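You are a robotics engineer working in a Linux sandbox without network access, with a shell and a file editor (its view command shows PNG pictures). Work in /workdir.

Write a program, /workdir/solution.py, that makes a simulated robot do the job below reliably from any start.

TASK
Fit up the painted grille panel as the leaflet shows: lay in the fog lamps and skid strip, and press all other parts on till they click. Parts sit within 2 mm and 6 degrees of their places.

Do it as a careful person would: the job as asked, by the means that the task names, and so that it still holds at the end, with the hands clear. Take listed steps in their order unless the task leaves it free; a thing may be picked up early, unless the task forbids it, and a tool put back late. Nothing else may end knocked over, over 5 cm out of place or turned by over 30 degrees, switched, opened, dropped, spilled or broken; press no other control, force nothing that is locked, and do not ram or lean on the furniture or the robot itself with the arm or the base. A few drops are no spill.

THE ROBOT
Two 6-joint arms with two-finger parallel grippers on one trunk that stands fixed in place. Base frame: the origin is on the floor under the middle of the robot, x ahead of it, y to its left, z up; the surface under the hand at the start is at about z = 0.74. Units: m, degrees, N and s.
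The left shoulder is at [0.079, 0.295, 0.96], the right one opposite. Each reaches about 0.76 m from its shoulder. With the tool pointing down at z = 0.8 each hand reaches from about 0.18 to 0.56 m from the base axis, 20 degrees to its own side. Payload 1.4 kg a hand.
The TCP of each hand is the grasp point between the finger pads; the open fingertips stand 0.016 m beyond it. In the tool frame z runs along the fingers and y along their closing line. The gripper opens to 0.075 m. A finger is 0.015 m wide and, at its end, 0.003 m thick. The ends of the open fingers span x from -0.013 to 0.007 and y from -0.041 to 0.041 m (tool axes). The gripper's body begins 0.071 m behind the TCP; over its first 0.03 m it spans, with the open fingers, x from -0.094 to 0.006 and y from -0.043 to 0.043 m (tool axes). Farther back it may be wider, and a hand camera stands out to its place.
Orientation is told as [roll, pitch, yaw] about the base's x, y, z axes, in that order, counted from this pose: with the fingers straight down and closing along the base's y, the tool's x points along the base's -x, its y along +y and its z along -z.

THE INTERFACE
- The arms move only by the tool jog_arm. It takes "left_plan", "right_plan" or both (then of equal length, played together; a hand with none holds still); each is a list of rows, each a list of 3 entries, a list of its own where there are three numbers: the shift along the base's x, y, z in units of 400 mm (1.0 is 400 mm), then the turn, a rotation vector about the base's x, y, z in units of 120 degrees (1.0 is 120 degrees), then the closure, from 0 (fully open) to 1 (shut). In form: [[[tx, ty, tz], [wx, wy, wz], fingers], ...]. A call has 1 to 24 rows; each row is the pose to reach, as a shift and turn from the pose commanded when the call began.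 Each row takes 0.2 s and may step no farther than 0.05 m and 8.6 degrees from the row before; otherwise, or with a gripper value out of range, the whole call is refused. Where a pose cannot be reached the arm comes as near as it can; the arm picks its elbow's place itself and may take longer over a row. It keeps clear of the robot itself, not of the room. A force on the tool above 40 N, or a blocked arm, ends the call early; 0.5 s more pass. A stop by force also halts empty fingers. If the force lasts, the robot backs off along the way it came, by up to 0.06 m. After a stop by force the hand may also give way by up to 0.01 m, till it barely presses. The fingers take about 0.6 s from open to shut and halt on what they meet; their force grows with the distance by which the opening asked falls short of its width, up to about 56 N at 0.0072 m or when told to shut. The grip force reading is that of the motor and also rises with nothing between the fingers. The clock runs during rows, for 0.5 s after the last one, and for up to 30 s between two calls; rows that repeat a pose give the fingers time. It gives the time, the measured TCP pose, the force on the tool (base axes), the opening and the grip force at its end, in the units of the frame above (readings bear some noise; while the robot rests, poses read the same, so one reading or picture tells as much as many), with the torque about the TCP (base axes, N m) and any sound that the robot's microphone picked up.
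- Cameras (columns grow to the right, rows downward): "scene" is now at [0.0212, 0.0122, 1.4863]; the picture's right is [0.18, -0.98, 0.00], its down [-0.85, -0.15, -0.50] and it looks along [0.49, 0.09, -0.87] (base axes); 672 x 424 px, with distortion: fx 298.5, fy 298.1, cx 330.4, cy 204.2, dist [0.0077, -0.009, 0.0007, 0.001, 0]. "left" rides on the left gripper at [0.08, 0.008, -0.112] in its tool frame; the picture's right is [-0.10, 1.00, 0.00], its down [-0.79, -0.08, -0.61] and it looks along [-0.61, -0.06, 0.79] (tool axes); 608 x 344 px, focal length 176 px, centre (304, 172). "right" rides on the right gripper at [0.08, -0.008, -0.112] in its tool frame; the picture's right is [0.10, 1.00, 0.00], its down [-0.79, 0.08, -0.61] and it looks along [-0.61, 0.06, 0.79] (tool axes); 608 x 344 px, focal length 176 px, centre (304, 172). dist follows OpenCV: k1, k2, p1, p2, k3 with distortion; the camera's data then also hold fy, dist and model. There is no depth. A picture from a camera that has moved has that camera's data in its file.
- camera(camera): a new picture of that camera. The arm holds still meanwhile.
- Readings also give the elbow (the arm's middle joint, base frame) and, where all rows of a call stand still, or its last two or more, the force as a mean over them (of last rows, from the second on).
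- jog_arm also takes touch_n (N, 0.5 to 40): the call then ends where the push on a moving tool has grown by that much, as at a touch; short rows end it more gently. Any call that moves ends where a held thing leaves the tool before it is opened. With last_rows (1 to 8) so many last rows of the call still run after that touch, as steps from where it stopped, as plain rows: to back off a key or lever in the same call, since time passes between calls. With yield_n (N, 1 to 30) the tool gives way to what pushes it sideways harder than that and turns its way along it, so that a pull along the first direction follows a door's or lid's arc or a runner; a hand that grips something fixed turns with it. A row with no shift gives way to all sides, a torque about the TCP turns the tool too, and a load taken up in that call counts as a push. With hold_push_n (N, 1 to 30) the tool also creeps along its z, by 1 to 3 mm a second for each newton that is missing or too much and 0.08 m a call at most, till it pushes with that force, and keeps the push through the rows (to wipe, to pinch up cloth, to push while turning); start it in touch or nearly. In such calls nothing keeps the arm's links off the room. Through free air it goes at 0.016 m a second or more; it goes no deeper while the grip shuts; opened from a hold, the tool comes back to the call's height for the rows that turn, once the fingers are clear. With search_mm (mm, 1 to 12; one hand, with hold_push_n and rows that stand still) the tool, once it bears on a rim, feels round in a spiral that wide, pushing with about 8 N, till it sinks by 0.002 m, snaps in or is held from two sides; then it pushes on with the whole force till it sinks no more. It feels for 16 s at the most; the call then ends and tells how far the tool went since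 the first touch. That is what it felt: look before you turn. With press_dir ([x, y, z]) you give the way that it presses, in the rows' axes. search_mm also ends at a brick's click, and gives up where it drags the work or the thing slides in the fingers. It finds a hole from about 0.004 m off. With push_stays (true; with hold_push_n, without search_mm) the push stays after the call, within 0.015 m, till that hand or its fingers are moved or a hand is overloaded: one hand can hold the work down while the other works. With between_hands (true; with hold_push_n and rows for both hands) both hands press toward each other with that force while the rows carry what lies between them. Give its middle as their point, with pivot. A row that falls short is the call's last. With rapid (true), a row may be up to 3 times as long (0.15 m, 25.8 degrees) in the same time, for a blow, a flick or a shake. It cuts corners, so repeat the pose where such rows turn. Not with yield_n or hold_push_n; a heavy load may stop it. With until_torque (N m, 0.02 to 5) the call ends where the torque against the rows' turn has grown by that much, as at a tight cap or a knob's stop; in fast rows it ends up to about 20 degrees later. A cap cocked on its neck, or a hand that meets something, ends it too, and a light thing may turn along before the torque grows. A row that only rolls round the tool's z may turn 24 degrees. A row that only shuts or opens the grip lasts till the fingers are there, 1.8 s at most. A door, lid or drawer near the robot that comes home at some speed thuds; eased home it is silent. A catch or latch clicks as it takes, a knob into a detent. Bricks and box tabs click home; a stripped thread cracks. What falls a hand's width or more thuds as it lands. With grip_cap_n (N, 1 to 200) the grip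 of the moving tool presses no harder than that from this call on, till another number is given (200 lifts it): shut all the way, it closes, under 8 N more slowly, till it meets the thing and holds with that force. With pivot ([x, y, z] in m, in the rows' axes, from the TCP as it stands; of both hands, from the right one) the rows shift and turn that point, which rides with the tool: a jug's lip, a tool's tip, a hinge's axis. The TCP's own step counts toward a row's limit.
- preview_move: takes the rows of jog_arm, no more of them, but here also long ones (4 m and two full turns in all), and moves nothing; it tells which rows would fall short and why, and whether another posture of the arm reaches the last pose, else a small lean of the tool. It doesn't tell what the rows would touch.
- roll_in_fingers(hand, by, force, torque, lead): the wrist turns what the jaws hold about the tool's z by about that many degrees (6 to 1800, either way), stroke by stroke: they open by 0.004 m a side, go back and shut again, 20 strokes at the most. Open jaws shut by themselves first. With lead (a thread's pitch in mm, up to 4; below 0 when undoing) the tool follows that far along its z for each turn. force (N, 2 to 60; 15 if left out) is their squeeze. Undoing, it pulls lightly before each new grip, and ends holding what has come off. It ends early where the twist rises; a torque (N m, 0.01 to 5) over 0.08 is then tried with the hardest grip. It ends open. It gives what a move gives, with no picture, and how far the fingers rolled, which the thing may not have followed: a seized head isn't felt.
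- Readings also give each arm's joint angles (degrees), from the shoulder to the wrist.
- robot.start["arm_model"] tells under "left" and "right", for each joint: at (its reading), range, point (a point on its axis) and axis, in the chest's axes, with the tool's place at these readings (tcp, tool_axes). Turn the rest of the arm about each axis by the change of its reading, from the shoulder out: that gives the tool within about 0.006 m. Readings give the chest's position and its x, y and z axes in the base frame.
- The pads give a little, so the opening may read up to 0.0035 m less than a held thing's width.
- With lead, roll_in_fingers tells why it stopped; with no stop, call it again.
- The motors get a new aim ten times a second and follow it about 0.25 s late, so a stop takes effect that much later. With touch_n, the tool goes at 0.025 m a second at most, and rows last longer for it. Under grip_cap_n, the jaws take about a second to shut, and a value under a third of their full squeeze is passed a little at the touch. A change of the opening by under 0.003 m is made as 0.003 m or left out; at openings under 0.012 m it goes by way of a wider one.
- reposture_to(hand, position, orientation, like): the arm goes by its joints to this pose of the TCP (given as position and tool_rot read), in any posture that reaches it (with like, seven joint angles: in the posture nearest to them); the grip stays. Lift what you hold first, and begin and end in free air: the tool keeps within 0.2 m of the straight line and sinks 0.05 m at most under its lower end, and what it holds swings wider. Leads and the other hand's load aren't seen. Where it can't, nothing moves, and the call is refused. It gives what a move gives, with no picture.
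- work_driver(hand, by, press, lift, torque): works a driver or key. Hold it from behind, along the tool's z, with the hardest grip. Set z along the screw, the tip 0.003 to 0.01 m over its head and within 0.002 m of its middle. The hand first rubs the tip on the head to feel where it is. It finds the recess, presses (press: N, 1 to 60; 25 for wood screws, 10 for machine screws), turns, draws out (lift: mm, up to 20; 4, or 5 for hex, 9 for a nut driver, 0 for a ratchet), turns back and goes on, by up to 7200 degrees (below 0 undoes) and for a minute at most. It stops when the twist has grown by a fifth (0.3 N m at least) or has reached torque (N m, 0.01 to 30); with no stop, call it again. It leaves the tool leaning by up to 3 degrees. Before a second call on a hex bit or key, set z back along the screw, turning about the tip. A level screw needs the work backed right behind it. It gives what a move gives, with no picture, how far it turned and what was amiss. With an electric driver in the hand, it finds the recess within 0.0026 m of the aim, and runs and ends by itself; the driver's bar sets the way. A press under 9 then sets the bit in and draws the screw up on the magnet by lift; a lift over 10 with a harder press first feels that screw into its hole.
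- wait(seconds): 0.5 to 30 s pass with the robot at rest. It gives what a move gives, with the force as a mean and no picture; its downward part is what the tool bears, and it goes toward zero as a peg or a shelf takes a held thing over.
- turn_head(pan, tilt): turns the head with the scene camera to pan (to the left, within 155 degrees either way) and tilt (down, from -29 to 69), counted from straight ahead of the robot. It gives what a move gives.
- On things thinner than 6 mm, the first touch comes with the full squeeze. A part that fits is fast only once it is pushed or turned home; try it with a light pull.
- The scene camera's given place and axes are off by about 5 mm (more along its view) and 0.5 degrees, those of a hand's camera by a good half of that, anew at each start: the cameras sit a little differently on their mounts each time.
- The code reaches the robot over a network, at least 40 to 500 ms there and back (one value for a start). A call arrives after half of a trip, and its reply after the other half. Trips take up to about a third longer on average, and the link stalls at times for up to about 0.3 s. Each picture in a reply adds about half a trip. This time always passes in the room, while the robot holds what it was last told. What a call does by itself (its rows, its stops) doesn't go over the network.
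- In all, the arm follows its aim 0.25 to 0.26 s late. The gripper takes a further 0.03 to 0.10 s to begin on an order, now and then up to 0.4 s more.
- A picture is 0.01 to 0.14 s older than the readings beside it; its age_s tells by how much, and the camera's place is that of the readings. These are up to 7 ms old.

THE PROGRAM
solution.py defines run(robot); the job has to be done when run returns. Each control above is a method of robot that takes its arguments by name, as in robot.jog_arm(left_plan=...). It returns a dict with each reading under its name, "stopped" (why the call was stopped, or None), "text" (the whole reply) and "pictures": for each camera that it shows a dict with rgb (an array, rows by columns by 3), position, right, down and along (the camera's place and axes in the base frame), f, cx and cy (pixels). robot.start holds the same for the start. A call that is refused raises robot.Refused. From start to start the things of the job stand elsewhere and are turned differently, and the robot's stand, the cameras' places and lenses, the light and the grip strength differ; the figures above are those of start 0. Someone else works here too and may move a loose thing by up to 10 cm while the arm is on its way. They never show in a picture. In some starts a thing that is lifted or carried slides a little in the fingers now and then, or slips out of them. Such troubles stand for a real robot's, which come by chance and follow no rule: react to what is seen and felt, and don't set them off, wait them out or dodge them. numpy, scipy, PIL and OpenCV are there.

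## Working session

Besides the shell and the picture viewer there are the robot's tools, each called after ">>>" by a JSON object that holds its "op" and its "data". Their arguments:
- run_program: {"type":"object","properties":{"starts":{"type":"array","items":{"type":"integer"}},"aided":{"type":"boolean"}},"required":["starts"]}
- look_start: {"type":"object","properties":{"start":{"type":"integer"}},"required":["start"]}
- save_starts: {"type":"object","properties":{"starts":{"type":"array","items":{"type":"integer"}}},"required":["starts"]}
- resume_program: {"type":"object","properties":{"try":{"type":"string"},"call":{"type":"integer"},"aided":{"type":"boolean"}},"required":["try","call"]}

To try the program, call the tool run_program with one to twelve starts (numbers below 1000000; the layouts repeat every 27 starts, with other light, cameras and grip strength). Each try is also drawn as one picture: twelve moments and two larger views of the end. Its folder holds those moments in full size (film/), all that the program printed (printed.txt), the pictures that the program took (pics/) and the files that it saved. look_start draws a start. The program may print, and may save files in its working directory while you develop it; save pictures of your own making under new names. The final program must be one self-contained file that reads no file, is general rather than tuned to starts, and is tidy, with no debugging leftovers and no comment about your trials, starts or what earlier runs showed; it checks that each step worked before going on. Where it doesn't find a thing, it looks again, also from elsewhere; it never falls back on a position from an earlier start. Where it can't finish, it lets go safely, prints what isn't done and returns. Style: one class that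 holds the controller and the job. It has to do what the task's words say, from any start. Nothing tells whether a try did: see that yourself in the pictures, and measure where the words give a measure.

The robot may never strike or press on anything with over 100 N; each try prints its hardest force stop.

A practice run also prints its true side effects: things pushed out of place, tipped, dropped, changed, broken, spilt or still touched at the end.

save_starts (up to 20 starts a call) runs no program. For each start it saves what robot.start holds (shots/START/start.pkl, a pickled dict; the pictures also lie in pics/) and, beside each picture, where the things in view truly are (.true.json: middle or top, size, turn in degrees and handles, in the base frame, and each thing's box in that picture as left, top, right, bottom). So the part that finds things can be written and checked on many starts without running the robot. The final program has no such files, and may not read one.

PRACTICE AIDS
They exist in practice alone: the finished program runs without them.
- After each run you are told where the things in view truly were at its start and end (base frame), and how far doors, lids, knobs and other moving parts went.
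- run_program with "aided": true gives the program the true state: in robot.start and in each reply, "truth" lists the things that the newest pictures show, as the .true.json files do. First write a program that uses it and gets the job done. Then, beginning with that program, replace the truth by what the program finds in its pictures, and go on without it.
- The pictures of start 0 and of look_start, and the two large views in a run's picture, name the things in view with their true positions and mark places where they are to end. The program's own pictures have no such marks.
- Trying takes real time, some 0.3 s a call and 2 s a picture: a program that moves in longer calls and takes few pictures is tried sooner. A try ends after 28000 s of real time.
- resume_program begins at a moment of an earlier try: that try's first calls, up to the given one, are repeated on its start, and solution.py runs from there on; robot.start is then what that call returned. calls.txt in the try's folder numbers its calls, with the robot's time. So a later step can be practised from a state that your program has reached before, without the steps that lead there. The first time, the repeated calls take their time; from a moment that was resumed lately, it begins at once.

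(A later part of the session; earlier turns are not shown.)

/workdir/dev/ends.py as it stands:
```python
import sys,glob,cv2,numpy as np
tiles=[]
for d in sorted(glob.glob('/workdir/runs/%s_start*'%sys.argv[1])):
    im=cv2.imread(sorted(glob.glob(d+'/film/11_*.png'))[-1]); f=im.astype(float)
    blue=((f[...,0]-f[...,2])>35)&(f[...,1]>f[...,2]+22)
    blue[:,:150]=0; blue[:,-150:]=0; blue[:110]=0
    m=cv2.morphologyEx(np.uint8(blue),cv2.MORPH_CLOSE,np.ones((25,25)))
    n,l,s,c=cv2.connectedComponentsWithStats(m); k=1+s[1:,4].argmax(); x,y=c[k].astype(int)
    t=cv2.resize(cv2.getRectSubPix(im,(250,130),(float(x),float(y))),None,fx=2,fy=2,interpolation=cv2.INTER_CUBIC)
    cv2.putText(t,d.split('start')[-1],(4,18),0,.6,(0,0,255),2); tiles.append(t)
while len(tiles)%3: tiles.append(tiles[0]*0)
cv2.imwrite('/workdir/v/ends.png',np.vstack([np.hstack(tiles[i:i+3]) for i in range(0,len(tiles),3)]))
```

>>> {"op": "run_program", "data": {"starts": [3000,3001,3002,3003,3004,3005,3006,3007,3008,3009,3010,3011]}}

```text
start 3000: the program ran to its end; ended at 2523 s after 1047 calls; force stops 1, the hardest at 55 N; side effects: none; picture: runs/043_start3000/film.png
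truly, at the start (base frame, m): fog lamp middle [0.713, 0.08, 0.758], turned 59.0 degrees; fog lamp middle [0.733, 0.304, 0.758], turned -52.0 degrees; skid strip middle [0.567, -0.449, 0.746], turned -3.0 degrees; longest chrome slat middle [0.342, 0.219, 0.747], turned -92.0 degrees; long chrome slat middle [0.379, -0.045, 0.747], turned -85.0 degrees; short chrome slat middle [0.35, -0.065, 0.747], turned 95.0 degrees; shortest chrome slat middle [0.403, 0.069, 0.747], turned -82.0 degrees; lamp ring middle [0.425, 0.304, 0.749], turned -135.0 degrees; lamp ring middle [0.523, 0.406, 0.749], turned -151.0 degrees; running lamp middle [0.654, 0.291, 0.749], turned 88.0 degrees; running lamp middle [0.314, 0.426, 0.749], turned 15.0 degrees; parking sensor middle [0.697, 0.001, 0.75], turned -162.0 degrees; parking sensor middle [0.687, -0.207, 0.75], turned -154.0 degrees; radar cover middle [0.478, -0.246, 0.748], turned 174.0 degrees; front camera middle [0.329, -0.393, 0.751], turned -53.0 degrees; towing eye cover middle [0.358, -0.465, 0.748], turned 3.0 degrees
truly, at the end (base frame, m): fog lamp middle [0.524, 0.2, 0.776], turned -13.0 degrees; fog lamp middle [0.559, -0.17, 0.776], turned 54.0 degrees; skid strip middle [0.454, 0.007, 0.777], turned 95.0 degrees; longest chrome slat middle [0.613, 0.022, 0.779], turned -85.0 degrees; long chrome slat middle [0.586, 0.019, 0.779], turned -85.0 degrees; short chrome slat middle [0.558, 0.016, 0.779], turned 95.0 degrees; shortest chrome slat middle [0.53, 0.014, 0.779], turned -85.0 degrees; lamp ring middle [0.559, -0.17, 0.783], turned 109.0 degrees; lamp ring middle [0.524, 0.2, 0.783], turned -172.0 degrees; running lamp middle [0.625, -0.166, 0.776], turned 95.0 degrees; running lamp middle [0.59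, 0.208, 0.776], turned 95.0 degrees; parking sensor middle [0.494, 0.135, 0.772], turned 3.0 degrees; parking sensor middle [0.518, -0.112, 0.772], turned -163.0 degrees; radar cover middle [0.486, 0.07, 0.775], turned 96.0 degrees; front camera middle [0.492, 0.01, 0.775], turned 95.0 degrees; towing eye cover middle [0.498, -0.049, 0.775], turned 88.0 degrees
Trouble: the left arm was held up (stopped in row 1 (left hand): the force on the tool passed its limit at 55 N (the readings are from after the stop); the commanded pose is now the measured one).

start 3001: the program ran to its end; ended at 1923 s after 865 calls; force stops 0; side effects: none; picture: runs/043_start3001/film.png
truly, at the start (base frame, m): fog lamp middle [0.375, 0.346, 0.758], turned 104.0 degrees; fog lamp middle [0.435, 0.473, 0.758], turned 109.0 degrees; skid strip middle [0.429, -0.492, 0.746], turned -102.0 degrees; longest chrome slat middle [0.282, 0.115, 0.747], turned 85.0 degrees; long chrome slat middle [0.292, -0.155, 0.747], turned -97.0 degrees; short chrome slat middle [0.34, -0.094, 0.747], turned 90.0 degrees; shortest chrome slat middle [0.361, 0.267, 0.747], turned -4.0 degrees; lamp ring middle [0.511, 0.296, 0.749], turned -24.0 degrees; lamp ring middle [0.693, 0.375, 0.749], turned -39.0 degrees; running lamp middle [0.659, 0.238, 0.749], turned -63.0 degrees; running lamp middle [0.337, 0.458, 0.749], turned -136.0 degrees; parking sensor middle [0.611, -0.261, 0.75], turned 107.0 degrees; parking sensor middle [0.555, -0.467, 0.75], turned 83.0 degrees; radar cover middle [0.459, -0.295, 0.748], turned 48.0 degrees; front camera middle [0.596, -0.146, 0.751], turned -178.0 degrees; towing eye cover middle [0.575, -0.31, 0.748], turned -157.0 degrees
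truly, at the end (base frame, m): fog lamp middle [0.473, -0.194, 0.776], turned -11.0 degrees; fog lamp middle [0.508, 0.176, 0.776], turned -111.0 degrees; skid strip middle [0.403, -0.001, 0.777], turned -95.0 degrees; longest chrome slat middle [0.562, -0.016, 0.779], turned 85.0 degrees; long chrome slat middle [0.534, -0.013, 0.779], turned -95.0 degrees; short chrome slat middle [0.507, -0.01, 0.779], turned 85.0 degrees; shortest chrome slat middle [0.479, -0.008, 0.779], turned -95.0 degrees; lamp ring middle [0.508, 0.176, 0.783], turned 18.0 degrees; lamp ring middle [0.473, -0.194, 0.783], turned -104.0 degrees; running lamp middle [0.539, -0.202, 0.776], turned 85.0 degrees; running lamp middle [0.574, 0.172, 0.776], turned -95.0 degrees; parking sensor middle [0.466, 0.118, 0.772], turned 139.0 degrees; parking sensor middle [0.443, -0.129, 0.772], turned -47.0 degrees; radar cover middle [0.446, 0.055, 0.775], turned 85.0 degrees; front camera middle [0.441, -0.004, 0.775], turned 85.0 degrees; towing eye cover middle [0.435, -0.064, 0.775], turned -122.0 degrees
Trouble: the longest chrome slat isn't where it was seen.

start 3002: the program ran to its end; ended at 2159 s after 1053 calls; force stops 0; side effects: none; picture: runs/043_start3002/film.png
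truly, at the start (base frame, m): fog lamp middle [0.457, 0.374, 0.758], turned -24.0 degrees; fog lamp middle [0.695, 0.439, 0.758], turned -128.0 degrees; skid strip middle [0.493, -0.456, 0.746], turned 1.0 degrees; longest chrome slat middle [0.344, 0.117, 0.747], turned -84.0 degrees; long chrome slat middle [0.301, -0.002, 0.747], turned -88.0 degrees; short chrome slat middle [0.414, -0.089, 0.747], turned 79.0 degrees; shortest chrome slat middle [0.411, 0.121, 0.747], turned -79.0 degrees; lamp ring middle [0.442, 0.259, 0.749], turned 27.0 degrees; lamp ring middle [0.631, 0.249, 0.749], turned -113.0 degrees; running lamp middle [0.382, 0.435, 0.749], turned 115.0 degrees; running lamp middle [0.364, 0.322, 0.749], turned -80.0 degrees; parking sensor middle [0.334, -0.22, 0.75], turned 55.0 degrees; parking sensor middle [0.605, -0.406, 0.75], turned 126.0 degrees; radar cover middle [0.398, -0.255, 0.748], turned 125.0 degrees; front camera middle [0.531, -0.276, 0.751], turned -59.0 degrees; towing eye cover middle [0.737, -0.281, 0.748], turned 17.0 degrees
truly, at the end (base frame, m): fog lamp middle [0.542, 0.165, 0.776], turned 28.0 degrees; fog lamp middle [0.548, -0.207, 0.776], turned 131.0 degrees; skid strip middle [0.457, -0.022, 0.777], turned 91.0 degrees; longest chrome slat middle [0.617, -0.019, 0.779], turned -89.0 degrees; long chrome slat middle [0.589, -0.02, 0.779], turned -89.0 degrees; short chrome slat middle [0.561, -0.02, 0.779], turned -89.0 degrees; shortest chrome slat middle [0.533, -0.021, 0.779], turned -89.0 degrees; lamp ring middle [0.542, 0.165, 0.783], turned 79.0 degrees; lamp ring middle [0.548, -0.206, 0.783], turned 177.0 degrees; running lamp middle [0.614, -0.207, 0.776], turned -89.0 degrees; running lamp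 middle [0.608, 0.168, 0.776], turned -89.0 degrees; parking sensor middle [0.511, -0.145, 0.772], turned 117.0 degrees; parking sensor middle [0.507, 0.103, 0.772], turned -129.0 degrees; radar cover middle [0.494, 0.039, 0.775], turned 91.0 degrees; front camera middle [0.495, -0.021, 0.775], turned 91.0 degrees; towing eye cover middle [0.496, -0.081, 0.775], turned -13.0 degrees
Trouble: the short chrome slat isn't where it was seen.
Trouble: the shortest chrome slat isn't where it was seen.

start 3003: the program ran to its end; ended at 1867 s after 935 calls; force stops 0; side effects: none; picture: runs/043_start3003/film.png
truly, at the start (base frame, m): fog lamp middle [0.381, 0.221, 0.758], turned -4.0 degrees; fog lamp middle [0.618, 0.233, 0.758], turned 109.0 degrees; skid strip middle [0.512, -0.475, 0.746], turned -6.0 degrees; longest chrome slat middle [0.316, 0.128, 0.747], turned -89.0 degrees; long chrome slat middle [0.331, -0.161, 0.747], turned -103.0 degrees; short chrome slat middle [0.266, -0.173, 0.747], turned 83.0 degrees; shortest chrome slat middle [0.366, 0.08, 0.747], turned -100.0 degrees; lamp ring middle [0.443, 0.301, 0.749], turned -146.0 degrees; lamp ring middle [0.641, 0.34, 0.749], turned -129.0 degrees; running lamp middle [0.548, 0.375, 0.749], turned 132.0 degrees; running lamp middle [0.375, 0.417, 0.749], turned 123.0 degrees; parking sensor middle [0.321, -0.475, 0.75], turned -125.0 degrees; parking sensor middle [0.73, -0.283, 0.75], turned 139.0 degrees; radar cover middle [0.66, -0.201, 0.748], turned 95.0 degrees; front camera middle [0.609, -0.193, 0.751], turned -77.0 degrees; towing eye cover middle [0.565, -0.388, 0.748], turned 172.0 degrees
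truly, at the end (base frame, m): fog lamp middle [0.517, 0.13, 0.776], turned 34.0 degrees; fog lamp middle [0.491, -0.242, 0.776], turned 88.0 degrees; skid strip middle [0.417, -0.049, 0.777], turned 86.0 degrees; longest chrome slat middle [0.576, -0.061, 0.779], turned -94.0 degrees; long chrome slat middle [0.548, -0.059, 0.779], turned -94.0 degrees; short chrome slat middle [0.52, -0.057, 0.779], turned 86.0 degrees; shortest chrome slat middle [0.492, -0.055, 0.779], turned -94.0 degrees; lamp ring middle [0.517, 0.13, 0.783], turned -136.0 degrees; lamp ring middle [0.491, -0.241, 0.783], turned -47.0 degrees; running lamp middle [0.557, -0.248, 0.776], turned -94.0 degrees; running lamp middle [0.583, 0.127, 0.776], turned 86.0 degrees; parking sensor middle [0.46, -0.177, 0.772], turned 0.0 degrees; parking sensor middle [0.477, 0.07, 0.772], turned 123.0 degrees; radar cover middle [0.459, 0.008, 0.775], turned 86.0 degrees; front camera middle [0.455, -0.052, 0.775], turned 86.0 degrees; towing eye cover middle [0.45, -0.112, 0.775], turned -92.0 degrees
Trouble: the shortest chrome slat isn't home.

start 3004: the program ran to its end; ended at 1793 s after 891 calls; force stops 0; side effects: none; picture: runs/043_start3004/film.png
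truly, at the start (base frame, m): fog lamp middle [0.343, 0.456, 0.758], turned 154.0 degrees; fog lamp middle [0.443, 0.267, 0.758], turned 149.0 degrees; skid strip middle [0.462, -0.455, 0.746], turned 2.0 degrees; longest chrome slat middle [0.248, 0.104, 0.747], turned -78.0 degrees; long chrome slat middle [0.47, -0.252, 0.747], turned 179.0 degrees; short chrome slat middle [0.33, -0.093, 0.747], turned -94.0 degrees; shortest chrome slat middle [0.332, 0.103, 0.747], turned -88.0 degrees; lamp ring middle [0.643, 0.251, 0.749], turned 165.0 degrees; lamp ring middle [0.504, 0.454, 0.749], turned -157.0 degrees; running lamp middle [0.337, 0.236, 0.749], turned -9.0 degrees; running lamp middle [0.359, 0.367, 0.749], turned -58.0 degrees; parking sensor middle [0.242, -0.101, 0.75], turned -69.0 degrees; parking sensor middle [0.679, -0.275, 0.75], turned -143.0 degrees; radar cover middle [0.264, -0.243, 0.748], turned 6.0 degrees; front camera middle [0.625, -0.077, 0.751], turned 13.0 degrees; towing eye cover middle [0.257, -0.176, 0.748], turned -154.0 degrees
truly, at the end (base frame, m): fog lamp middle [0.46, -0.186, 0.776], turned -11.0 degrees; fog lamp middle [0.463, 0.186, 0.776], turned 53.0 degrees; skid strip middle [0.373, 0.0, 0.777], turned 90.0 degrees; longest chrome slat middle [0.533, 0.0, 0.779], turned -90.0 degrees; long chrome slat middle [0.505, 0.0, 0.779], turned -90.0 degrees; short chrome slat middle [0.477, 0.0, 0.779], turned -90.0 degrees; shortest chrome slat middle [0.449, 0.0, 0.779], turned -90.0 degrees; lamp ring middle [0.46, -0.186, 0.783], turned 149.0 degrees; lamp ring middle [0.463, 0.186, 0.783], turned -86.0 degrees; running lamp middle [0.526, -0.188, 0.776], turned -90.0 degrees; running lamp middle [0.529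, 0.188, 0.776], turned 90.0 degrees; parking sensor middle [0.424, -0.124, 0.772], turned -163.0 degrees; parking sensor middle [0.426, 0.124, 0.772], turned -132.0 degrees; radar cover middle [0.412, 0.06, 0.775], turned -90.0 degrees; front camera middle [0.411, 0.0, 0.775], turned 90.0 degrees; towing eye cover middle [0.411, -0.06, 0.775], turned 120.0 degrees
Trouble: the left arm was held up (stopped in row 4 (left hand): the held thing left the tool; the commanded pose is now the measured one).

start 3005: the program ran to its end; ended at 2012 s after 903 calls; force stops 0; side effects: none; picture: runs/043_start3005/film.png
truly, at the start (base frame, m): fog lamp middle [0.621, 0.369, 0.758], turned -78.0 degrees; fog lamp middle [0.254, 0.357, 0.758], turned -122.0 degrees; skid strip middle [0.456, -0.488, 0.746], turned 7.0 degrees; longest chrome slat middle [0.229, 0.141, 0.747], turned -91.0 degrees; long chrome slat middle [0.332, -0.073, 0.747], turned 95.0 degrees; short chrome slat middle [0.23, -0.089, 0.747], turned -89.0 degrees; shortest chrome slat middle [0.42, 0.351, 0.747], turned 32.0 degrees; lamp ring middle [0.542, 0.554, 0.749], turned 129.0 degrees; lamp ring middle [0.432, 0.492, 0.749], turned -26.0 degrees; running lamp middle [0.548, 0.348, 0.749], turned 85.0 degrees; running lamp middle [0.327, 0.14, 0.749], turned -67.0 degrees; parking sensor middle [0.592, -0.201, 0.75], turned 95.0 degrees; parking sensor middle [0.675, -0.314, 0.75], turned -44.0 degrees; radar cover middle [0.448, -0.41, 0.748], turned -106.0 degrees; front camera middle [0.274, -0.101, 0.751], turned 131.0 degrees; towing eye cover middle [0.249, -0.38, 0.748], turned -111.0 degrees
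truly, at the end (base frame, m): fog lamp middle [0.475, -0.135, 0.776], turned -101.0 degrees; fog lamp middle [0.462, 0.237, 0.776], turned 115.0 degrees; skid strip middle [0.381, 0.047, 0.777], turned 92.0 degrees; longest chrome slat middle [0.54, 0.053, 0.779], turned -88.0 degrees; long chrome slat middle [0.512, 0.052, 0.779], turned 92.0 degrees; short chrome slat middle [0.484, 0.051, 0.779], turned -88.0 degrees; shortest chrome slat middle [0.456, 0.05, 0.779], turned -88.0 degrees; lamp ring middle [0.475, -0.135, 0.783], turned 42.0 degrees; lamp ring middle [0.462, 0.236, 0.783], turned -112.0 degrees; running lamp middle [0.528, 0.241, 0.776], turned 92.0 degrees; running lamp middle [0.541, -0.135, 0.776], turned -88.0 degrees; parking sensor middle [0.437, -0.075, 0.772], turned -33.0 degrees; parking sensor middle [0.428, 0.173, 0.772], turned -1.0 degrees; radar cover middle [0.416, 0.109, 0.775], turned -88.0 degrees; front camera middle [0.418, 0.049, 0.775], turned 92.0 degrees; towing eye cover middle [0.421, -0.011, 0.775], turned -43.0 degrees

start 3006: the program ran to its end; ended at 2492 s after 1199 calls; force stops 0; side effects: none; picture: runs/043_start3006/film.png
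truly, at the start (base frame, m): fog lamp middle [0.473, 0.398, 0.758], turned -162.0 degrees; fog lamp middle [0.603, 0.408, 0.758], turned 7.0 degrees; skid strip middle [0.57, -0.414, 0.746], turned 0.0 degrees; longest chrome slat middle [0.385, 0.139, 0.747], turned 87.0 degrees; long chrome slat middle [0.416, -0.122, 0.747], turned -88.0 degrees; short chrome slat middle [0.371, -0.123, 0.747], turned -91.0 degrees; shortest chrome slat middle [0.444, 0.102, 0.747], turned -92.0 degrees; lamp ring middle [0.525, 0.317, 0.749], turned 167.0 degrees; lamp ring middle [0.766, 0.366, 0.749], turned 173.0 degrees; running lamp middle [0.617, 0.317, 0.749], turned 0.0 degrees; running lamp middle [0.424, 0.486, 0.749], turned -37.0 degrees; parking sensor middle [0.562, -0.308, 0.75], turned 131.0 degrees; parking sensor middle [0.511, -0.273, 0.75], turned -95.0 degrees; radar cover middle [0.76, -0.224, 0.748], turned -7.0 degrees; front camera middle [0.502, -0.511, 0.751], turned -147.0 degrees; towing eye cover middle [0.685, -0.337, 0.748], turned -173.0 degrees
truly, at the end (base frame, m): fog lamp middle [0.584, 0.201, 0.776], turned 41.0 degrees; fog lamp middle [0.58, -0.171, 0.776], turned 136.0 degrees; skid strip middle [0.494, 0.016, 0.777], turned 89.0 degrees; longest chrome slat middle [0.654, 0.014, 0.779], turned 89.0 degrees; long chrome slat middle [0.626, 0.014, 0.779], turned -91.0 degrees; short chrome slat middle [0.598, 0.015, 0.779], turned 89.0 degrees; shortest chrome slat middle [0.57, 0.015, 0.779], turned -91.0 degrees; lamp ring middle [0.584, 0.201, 0.783], turned 166.0 degrees; lamp ring middle [0.58, -0.171, 0.783], turned -169.0 degrees; running lamp middle [0.646, -0.174, 0.776], turned 89.0 degrees; running lamp middle [0.65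, 0.202, 0.776], turned -91.0 degrees; parking sensor middle [0.544, -0.109, 0.772], turned 146.0 degrees; parking sensor middle [0.547, 0.139, 0.772], turned 47.0 degrees; radar cover middle [0.532, 0.075, 0.775], turned 89.0 degrees; front camera middle [0.532, 0.015, 0.775], turned 89.0 degrees; towing eye cover middle [0.531, -0.045, 0.775], turned -86.0 degrees
Trouble: the right arm was held up (stopped in row 9 (right hand): the held thing left the tool; the commanded pose is now the measured one).
Trouble: the fingers don't get round the push rivet.

start 3007: the program ran to its end; ended at 2192 s after 995 calls; force stops 0; side effects: none; picture: runs/043_start3007/film.png
truly, at the start (base frame, m): fog lamp middle [0.4, 0.4, 0.758], turned -20.0 degrees; fog lamp middle [0.478, 0.257, 0.758], turned -146.0 degrees; skid strip middle [0.494, -0.474, 0.746], turned -5.0 degrees; longest chrome slat middle [0.266, 0.169, 0.747], turned 70.0 degrees; long chrome slat middle [0.209, -0.386, 0.747], turned -98.0 degrees; short chrome slat middle [0.261, -0.162, 0.747], turned -94.0 degrees; shortest chrome slat middle [0.361, 0.209, 0.747], turned -84.0 degrees; lamp ring middle [0.645, 0.156, 0.749], turned 6.0 degrees; running lamp middle [0.565, 0.447, 0.749], turned -94.0 degrees; running lamp middle [0.662, 0.245, 0.749], turned -21.0 degrees; parking sensor middle [0.648, -0.18, 0.75], turned 37.0 degrees; parking sensor middle [0.313, -0.206, 0.75], turned -94.0 degrees; radar cover middle [0.33, -0.061, 0.748], turned 124.0 degrees; front camera middle [0.457, -0.355, 0.751], turned -113.0 degrees; towing eye cover middle [0.243, 0.0, 0.748], turned 137.0 degrees; push rivet middle [0.209, -0.166, 0.746], turned 86.0 degrees
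truly, at the end (base frame, m): fog lamp middle [0.466, -0.224, 0.776], turned -12.0 degrees; fog lamp middle [0.494, 0.147, 0.776], turned 42.0 degrees; skid strip middle [0.392, -0.031, 0.777], turned 86.0 degrees; longest chrome slat middle [0.552, -0.044, 0.779], turned -94.0 degrees; long chrome slat middle [0.524, -0.041, 0.779], turned 86.0 degrees; short chrome slat middle [0.496, -0.039, 0.779], turned -94.0 degrees; shortest chrome slat middle [0.468, -0.037, 0.779], turned -94.0 degrees; lamp ring middle [0.466, -0.224, 0.783], turned -84.0 degrees; lamp ring middle [0.494, 0.147, 0.783], turned 2.0 degrees; running lamp middle [0.56, 0.144, 0.776], turned 86.0 degrees; running lamp middle [0.532, -0.231, 0.776], turned 86.0 degrees; parking sensor middle [0.435, -0.159, 0.772], turned -43.0 degrees; parking sensor middle [0.453, 0.088, 0.772], turned -113.0 degrees; radar cover middle [0.435, 0.025, 0.775], turned 86.0 degrees; front camera middle [0.43, -0.034, 0.775], turned 86.0 degrees; towing eye cover middle [0.426, -0.094, 0.775], turned 55.0 degrees

start 3008: the program ran to its end; ended at 2187 s after 1047 calls; force stops 0; side effects: none; picture: runs/043_start3008/film.png
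truly, at the start (base frame, m): fog lamp middle [0.676, 0.255, 0.758], turned -93.0 degrees; fog lamp middle [0.596, 0.466, 0.758], turned -154.0 degrees; skid strip middle [0.53, -0.316, 0.746], turned 2.0 degrees; longest chrome slat middle [0.37, 0.332, 0.747], turned -93.0 degrees; long chrome slat middle [0.353, 0.079, 0.747], turned -87.0 degrees; short chrome slat middle [0.297, 0.039, 0.747], turned -95.0 degrees; shortest chrome slat middle [0.306, 0.3, 0.747], turned -112.0 degrees; lamp ring middle [0.571, 0.599, 0.749], turned 104.0 degrees; lamp ring middle [0.359, 0.639, 0.749], turned -117.0 degrees; running lamp middle [0.474, 0.593, 0.749], turned -19.0 degrees; running lamp middle [0.525, 0.488, 0.749], turned -70.0 degrees; parking sensor middle [0.656, 0.13, 0.75], turned -70.0 degrees; parking sensor middle [0.545, -0.07, 0.75], turned -49.0 degrees; radar cover middle [0.276, -0.278, 0.748], turned -170.0 degrees; front camera middle [0.695, 0.001, 0.751], turned 133.0 degrees; towing eye cover middle [0.439, -0.094, 0.748], turned -144.0 degrees
truly, at the end (base frame, m): fog lamp middle [0.52, -0.005, 0.776], turned -123.0 degrees; fog lamp middle [0.525, 0.368, 0.776], turned 147.0 degrees; skid strip middle [0.434, 0.183, 0.777], turned 89.0 degrees; longest chrome slat middle [0.594, 0.18, 0.779], turned -91.0 degrees; long chrome slat middle [0.566, 0.181, 0.779], turned 89.0 degrees; short chrome slat middle [0.538, 0.181, 0.779], turned 89.0 degrees; shortest chrome slat middle [0.51, 0.182, 0.779], turned 89.0 degrees; lamp ring middle [0.52, -0.005, 0.783], turned 51.0 degrees; lamp ring middle [0.525, 0.367, 0.783], turned -101.0 degrees; running lamp middle [0.586, -0.008, 0.776], turned -91.0 degrees; running lamp middle [0.591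, 0.368, 0.776], turned -91.0 degrees; parking sensor middle [0.488, 0.306, 0.772], turned -81.0 degrees; parking sensor middle [0.484, 0.058, 0.772], turned -37.0 degrees; radar cover middle [0.473, 0.242, 0.775], turned -91.0 degrees; front camera middle [0.472, 0.182, 0.775], turned 90.0 degrees; towing eye cover middle [0.471, 0.122, 0.775], turned -128.0 degrees
Trouble: the skid strip isn't home.
Trouble: the fingers don't get round the push rivet.

start 3009: the program ran to its end; ended at 2065 s after 964 calls; force stops 0; side effects: none; picture: runs/043_start3009/film.png
truly, at the start (base frame, m): fog lamp middle [0.574, 0.31, 0.758], turned 47.0 degrees; fog lamp middle [0.209, 0.452, 0.758], turned 142.0 degrees; skid strip middle [0.369, -0.372, 0.746], turned 6.0 degrees; longest chrome slat middle [0.194, 0.277, 0.747], turned -83.0 degrees; long chrome slat middle [0.18, 0.02, 0.747], turned -89.0 degrees; short chrome slat middle [0.238, -0.065, 0.747], turned -84.0 degrees; shortest chrome slat middle [0.291, 0.147, 0.747], turned -78.0 degrees; lamp ring middle [0.385, 0.408, 0.749], turned 113.0 degrees; lamp ring middle [0.572, 0.545, 0.749], turned -141.0 degrees; running lamp middle [0.633, 0.479, 0.749], turned -162.0 degrees; running lamp middle [0.267, 0.32, 0.749], turned 120.0 degrees; parking sensor middle [0.447, -0.452, 0.75], turned 43.0 degrees; parking sensor middle [0.551, -0.221, 0.75], turned -57.0 degrees; radar cover middle [0.472, -0.292, 0.748], turned 19.0 degrees; front camera middle [0.394, -0.283, 0.751], turned -46.0 degrees; towing eye cover middle [0.369, -0.163, 0.748], turned -145.0 degrees
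truly, at the end (base frame, m): fog lamp middle [0.403, 0.273, 0.776], turned -69.0 degrees; fog lamp middle [0.436, -0.098, 0.776], turned -9.0 degrees; skid strip middle [0.332, 0.079, 0.777], turned 95.0 degrees; longest chrome slat middle [0.491, 0.094, 0.779], turned -85.0 degrees; long chrome slat middle [0.464, 0.091, 0.779], turned -85.0 degrees; short chrome slat middle [0.436, 0.089, 0.779], turned -85.0 degrees; shortest chrome slat middle [0.408, 0.086, 0.779], turned -85.0 degrees; lamp ring middle [0.403, 0.273, 0.783], turned -14.0 degrees; lamp ring middle [0.436, -0.098, 0.783], turned 148.0 degrees; running lamp middle [0.502, -0.094, 0.776], turned 95.0 degrees; running lamp middle [0.469, 0.281, 0.776], turned 95.0 degrees; parking sensor middle [0.373, 0.208, 0.772], turned -141.0 degrees; parking sensor middle [0.395, -0.039, 0.772], turned -170.0 degrees; radar cover middle [0.365, 0.143, 0.775], turned 95.0 degrees; front camera middle [0.37, 0.083, 0.775], turned 95.0 degrees; towing eye cover middle [0.375, 0.023, 0.775], turned -76.0 degrees
Trouble: the fog lamp isn't where it was seen.

start 3010: the program ran to its end; ended at 1649 s after 843 calls; force stops 0; side effects: none; picture: runs/043_start3010/film.png
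truly, at the start (base frame, m): fog lamp middle [0.481, 0.292, 0.758], turned -177.0 degrees; fog lamp middle [0.67, 0.465, 0.758], turned 7.0 degrees; skid strip middle [0.421, -0.425, 0.746], turned 178.0 degrees; longest chrome slat middle [0.266, 0.289, 0.747], turned 93.0 degrees; long chrome slat middle [0.313, -0.129, 0.747], turned -98.0 degrees; short chrome slat middle [0.269, 0.044, 0.747], turned -100.0 degrees; shortest chrome slat middle [0.343, 0.092, 0.747], turned -70.0 degrees; lamp ring middle [0.643, 0.21, 0.749], turned 6.0 degrees; lamp ring middle [0.479, 0.469, 0.749], turned -46.0 degrees; running lamp middle [0.387, 0.268, 0.749], turned 16.0 degrees; running lamp middle [0.578, 0.316, 0.749], turned 79.0 degrees; parking sensor middle [0.366, -0.238, 0.75], turned -92.0 degrees; parking sensor middle [0.554, -0.512, 0.75], turned 80.0 degrees; radar cover middle [0.61, -0.277, 0.748], turned -154.0 degrees; front camera middle [0.494, -0.291, 0.751], turned -12.0 degrees; towing eye cover middle [0.625, -0.406, 0.748], turned -89.0 degrees
truly, at the end (base frame, m): fog lamp middle [0.491, 0.186, 0.776], turned -168.0 degrees; fog lamp middle [0.474, -0.186, 0.776], turned -60.0 degrees; skid strip middle [0.394, 0.004, 0.777], turned -93.0 degrees; longest chrome slat middle [0.554, -0.003, 0.779], turned 87.0 degrees; long chrome slat middle [0.526, -0.002, 0.779], turned -93.0 degrees; short chrome slat middle [0.498, -0.001, 0.779], turned -93.0 degrees; shortest chrome slat middle [0.47, 0.001, 0.779], turned -93.0 degrees; lamp ring middle [0.474, -0.186, 0.783], turned 1.0 degrees; lamp ring middle [0.491, 0.186, 0.783], turned 61.0 degrees; running lamp middle [0.557, 0.185, 0.776], turned 87.0 degrees; running lamp middle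 [0.54, -0.191, 0.776], turned 87.0 degrees; parking sensor middle [0.441, -0.122, 0.772], turned -96.0 degrees; parking sensor middle [0.452, 0.126, 0.772], turned 179.0 degrees; radar cover middle [0.435, 0.062, 0.775], turned -92.0 degrees; front camera middle [0.433, 0.002, 0.775], turned 87.0 degrees; towing eye cover middle [0.43, -0.058, 0.775], turned -25.0 degrees

start 3011: the program ran to its end; ended at 1995 s after 911 calls; force stops 0; side effects: none; picture: runs/043_start3011/film.png
truly, at the start (base frame, m): fog lamp middle [0.443, 0.326, 0.758], turned 138.0 degrees; fog lamp middle [0.551, 0.454, 0.758], turned -140.0 degrees; skid strip middle [0.631, -0.465, 0.746], turned 161.0 degrees; longest chrome slat middle [0.295, 0.138, 0.747], turned -79.0 degrees; long chrome slat middle [0.25, 0.101, 0.747], turned -84.0 degrees; short chrome slat middle [0.332, -0.158, 0.747], turned -102.0 degrees; shortest chrome slat middle [0.343, 0.225, 0.747], turned 84.0 degrees; lamp ring middle [0.434, 0.489, 0.749], turned -122.0 degrees; lamp ring middle [0.342, 0.401, 0.749], turned -131.0 degrees; running lamp middle [0.595, 0.352, 0.749], turned 0.0 degrees; running lamp middle [0.237, 0.371, 0.749], turned -98.0 degrees; parking sensor middle [0.622, -0.302, 0.75], turned 60.0 degrees; parking sensor middle [0.378, -0.478, 0.75], turned -41.0 degrees; radar cover middle [0.47, -0.288, 0.748], turned 145.0 degrees; front camera middle [0.704, -0.202, 0.751], turned -66.0 degrees; towing eye cover middle [0.656, -0.102, 0.748], turned 175.0 degrees
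truly, at the end (base frame, m): fog lamp middle [0.478, 0.195, 0.776], turned 95.0 degrees; fog lamp middle [0.514, -0.176, 0.776], turned 124.0 degrees; skid strip middle [0.409, 0.001, 0.777], turned -84.0 degrees; longest chrome slat middle [0.568, 0.016, 0.779], turned -84.0 degrees; long chrome slat middle [0.54, 0.014, 0.779], turned -84.0 degrees; short chrome slat middle [0.512, 0.011, 0.779], turned -85.0 degrees; shortest chrome slat middle [0.484, 0.008, 0.779], turned -84.0 degrees; lamp ring middle [0.514, -0.176, 0.783], turned -111.0 degrees; lamp ring middle [0.479, 0.194, 0.783], turned -164.0 degrees; running lamp middle [0.544, 0.203, 0.776], turned -84.0 degrees; running lamp middle [0.58, -0.171, 0.776], turned 96.0 degrees; parking sensor middle [0.449, 0.129, 0.772], turned 143.0 degrees; parking sensor middle [0.472, -0.118, 0.772], turned 102.0 degrees; radar cover middle [0.441, 0.064, 0.775], turned 95.0 degrees; front camera middle [0.447, 0.005, 0.775], turned 96.0 degrees; towing eye cover middle [0.452, -0.055, 0.775], turned 179.0 degrees
```

```bash
cd /workdir && python3 dev/ends.py 043; grep -l "Not done" runs/043*/printed.txt
```

```text
(no output)
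```

View /workdir/v/ends.png

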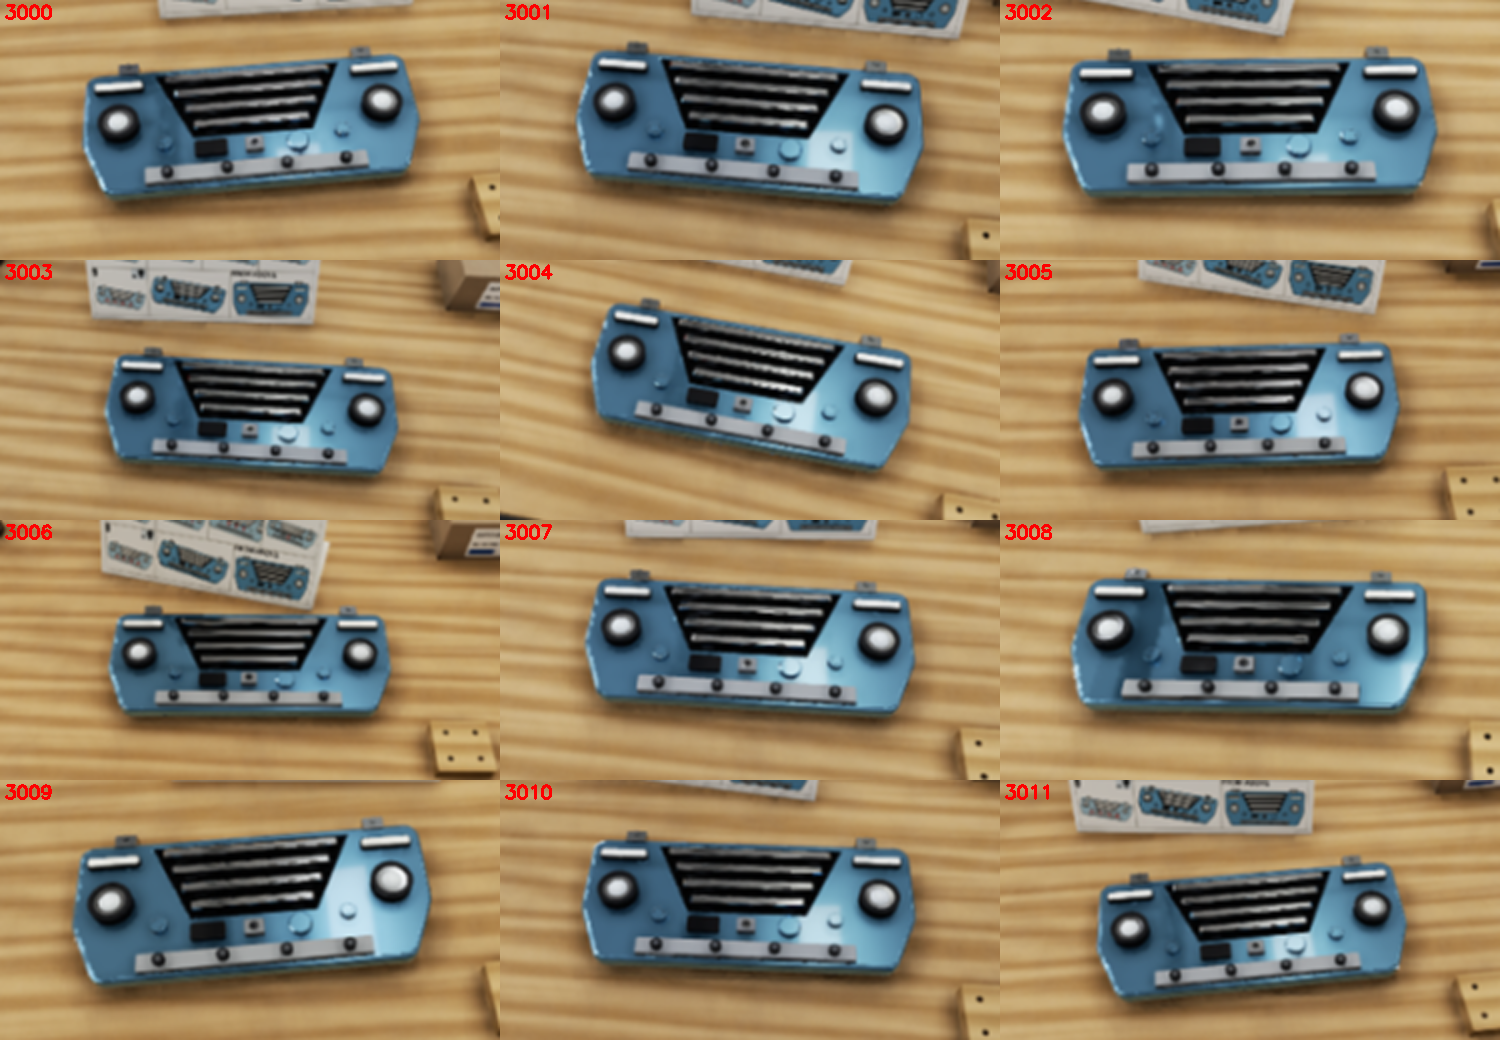

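```bash
cd /workdir && cmp solution.py old/solution_043.py && echo same && wc -l solution.py && python3 -m py_compile solution.py && ls runs | tail -15
```

```text
same
1795 solution.py
042_start2075
042_start2076
042_start2078
043_start3000
043_start3001
043_start3002
043_start3003
043_start3004
043_start3005
043_start3006
043_start3007
043_start3008
043_start3009
043_start3010
043_start3011
```

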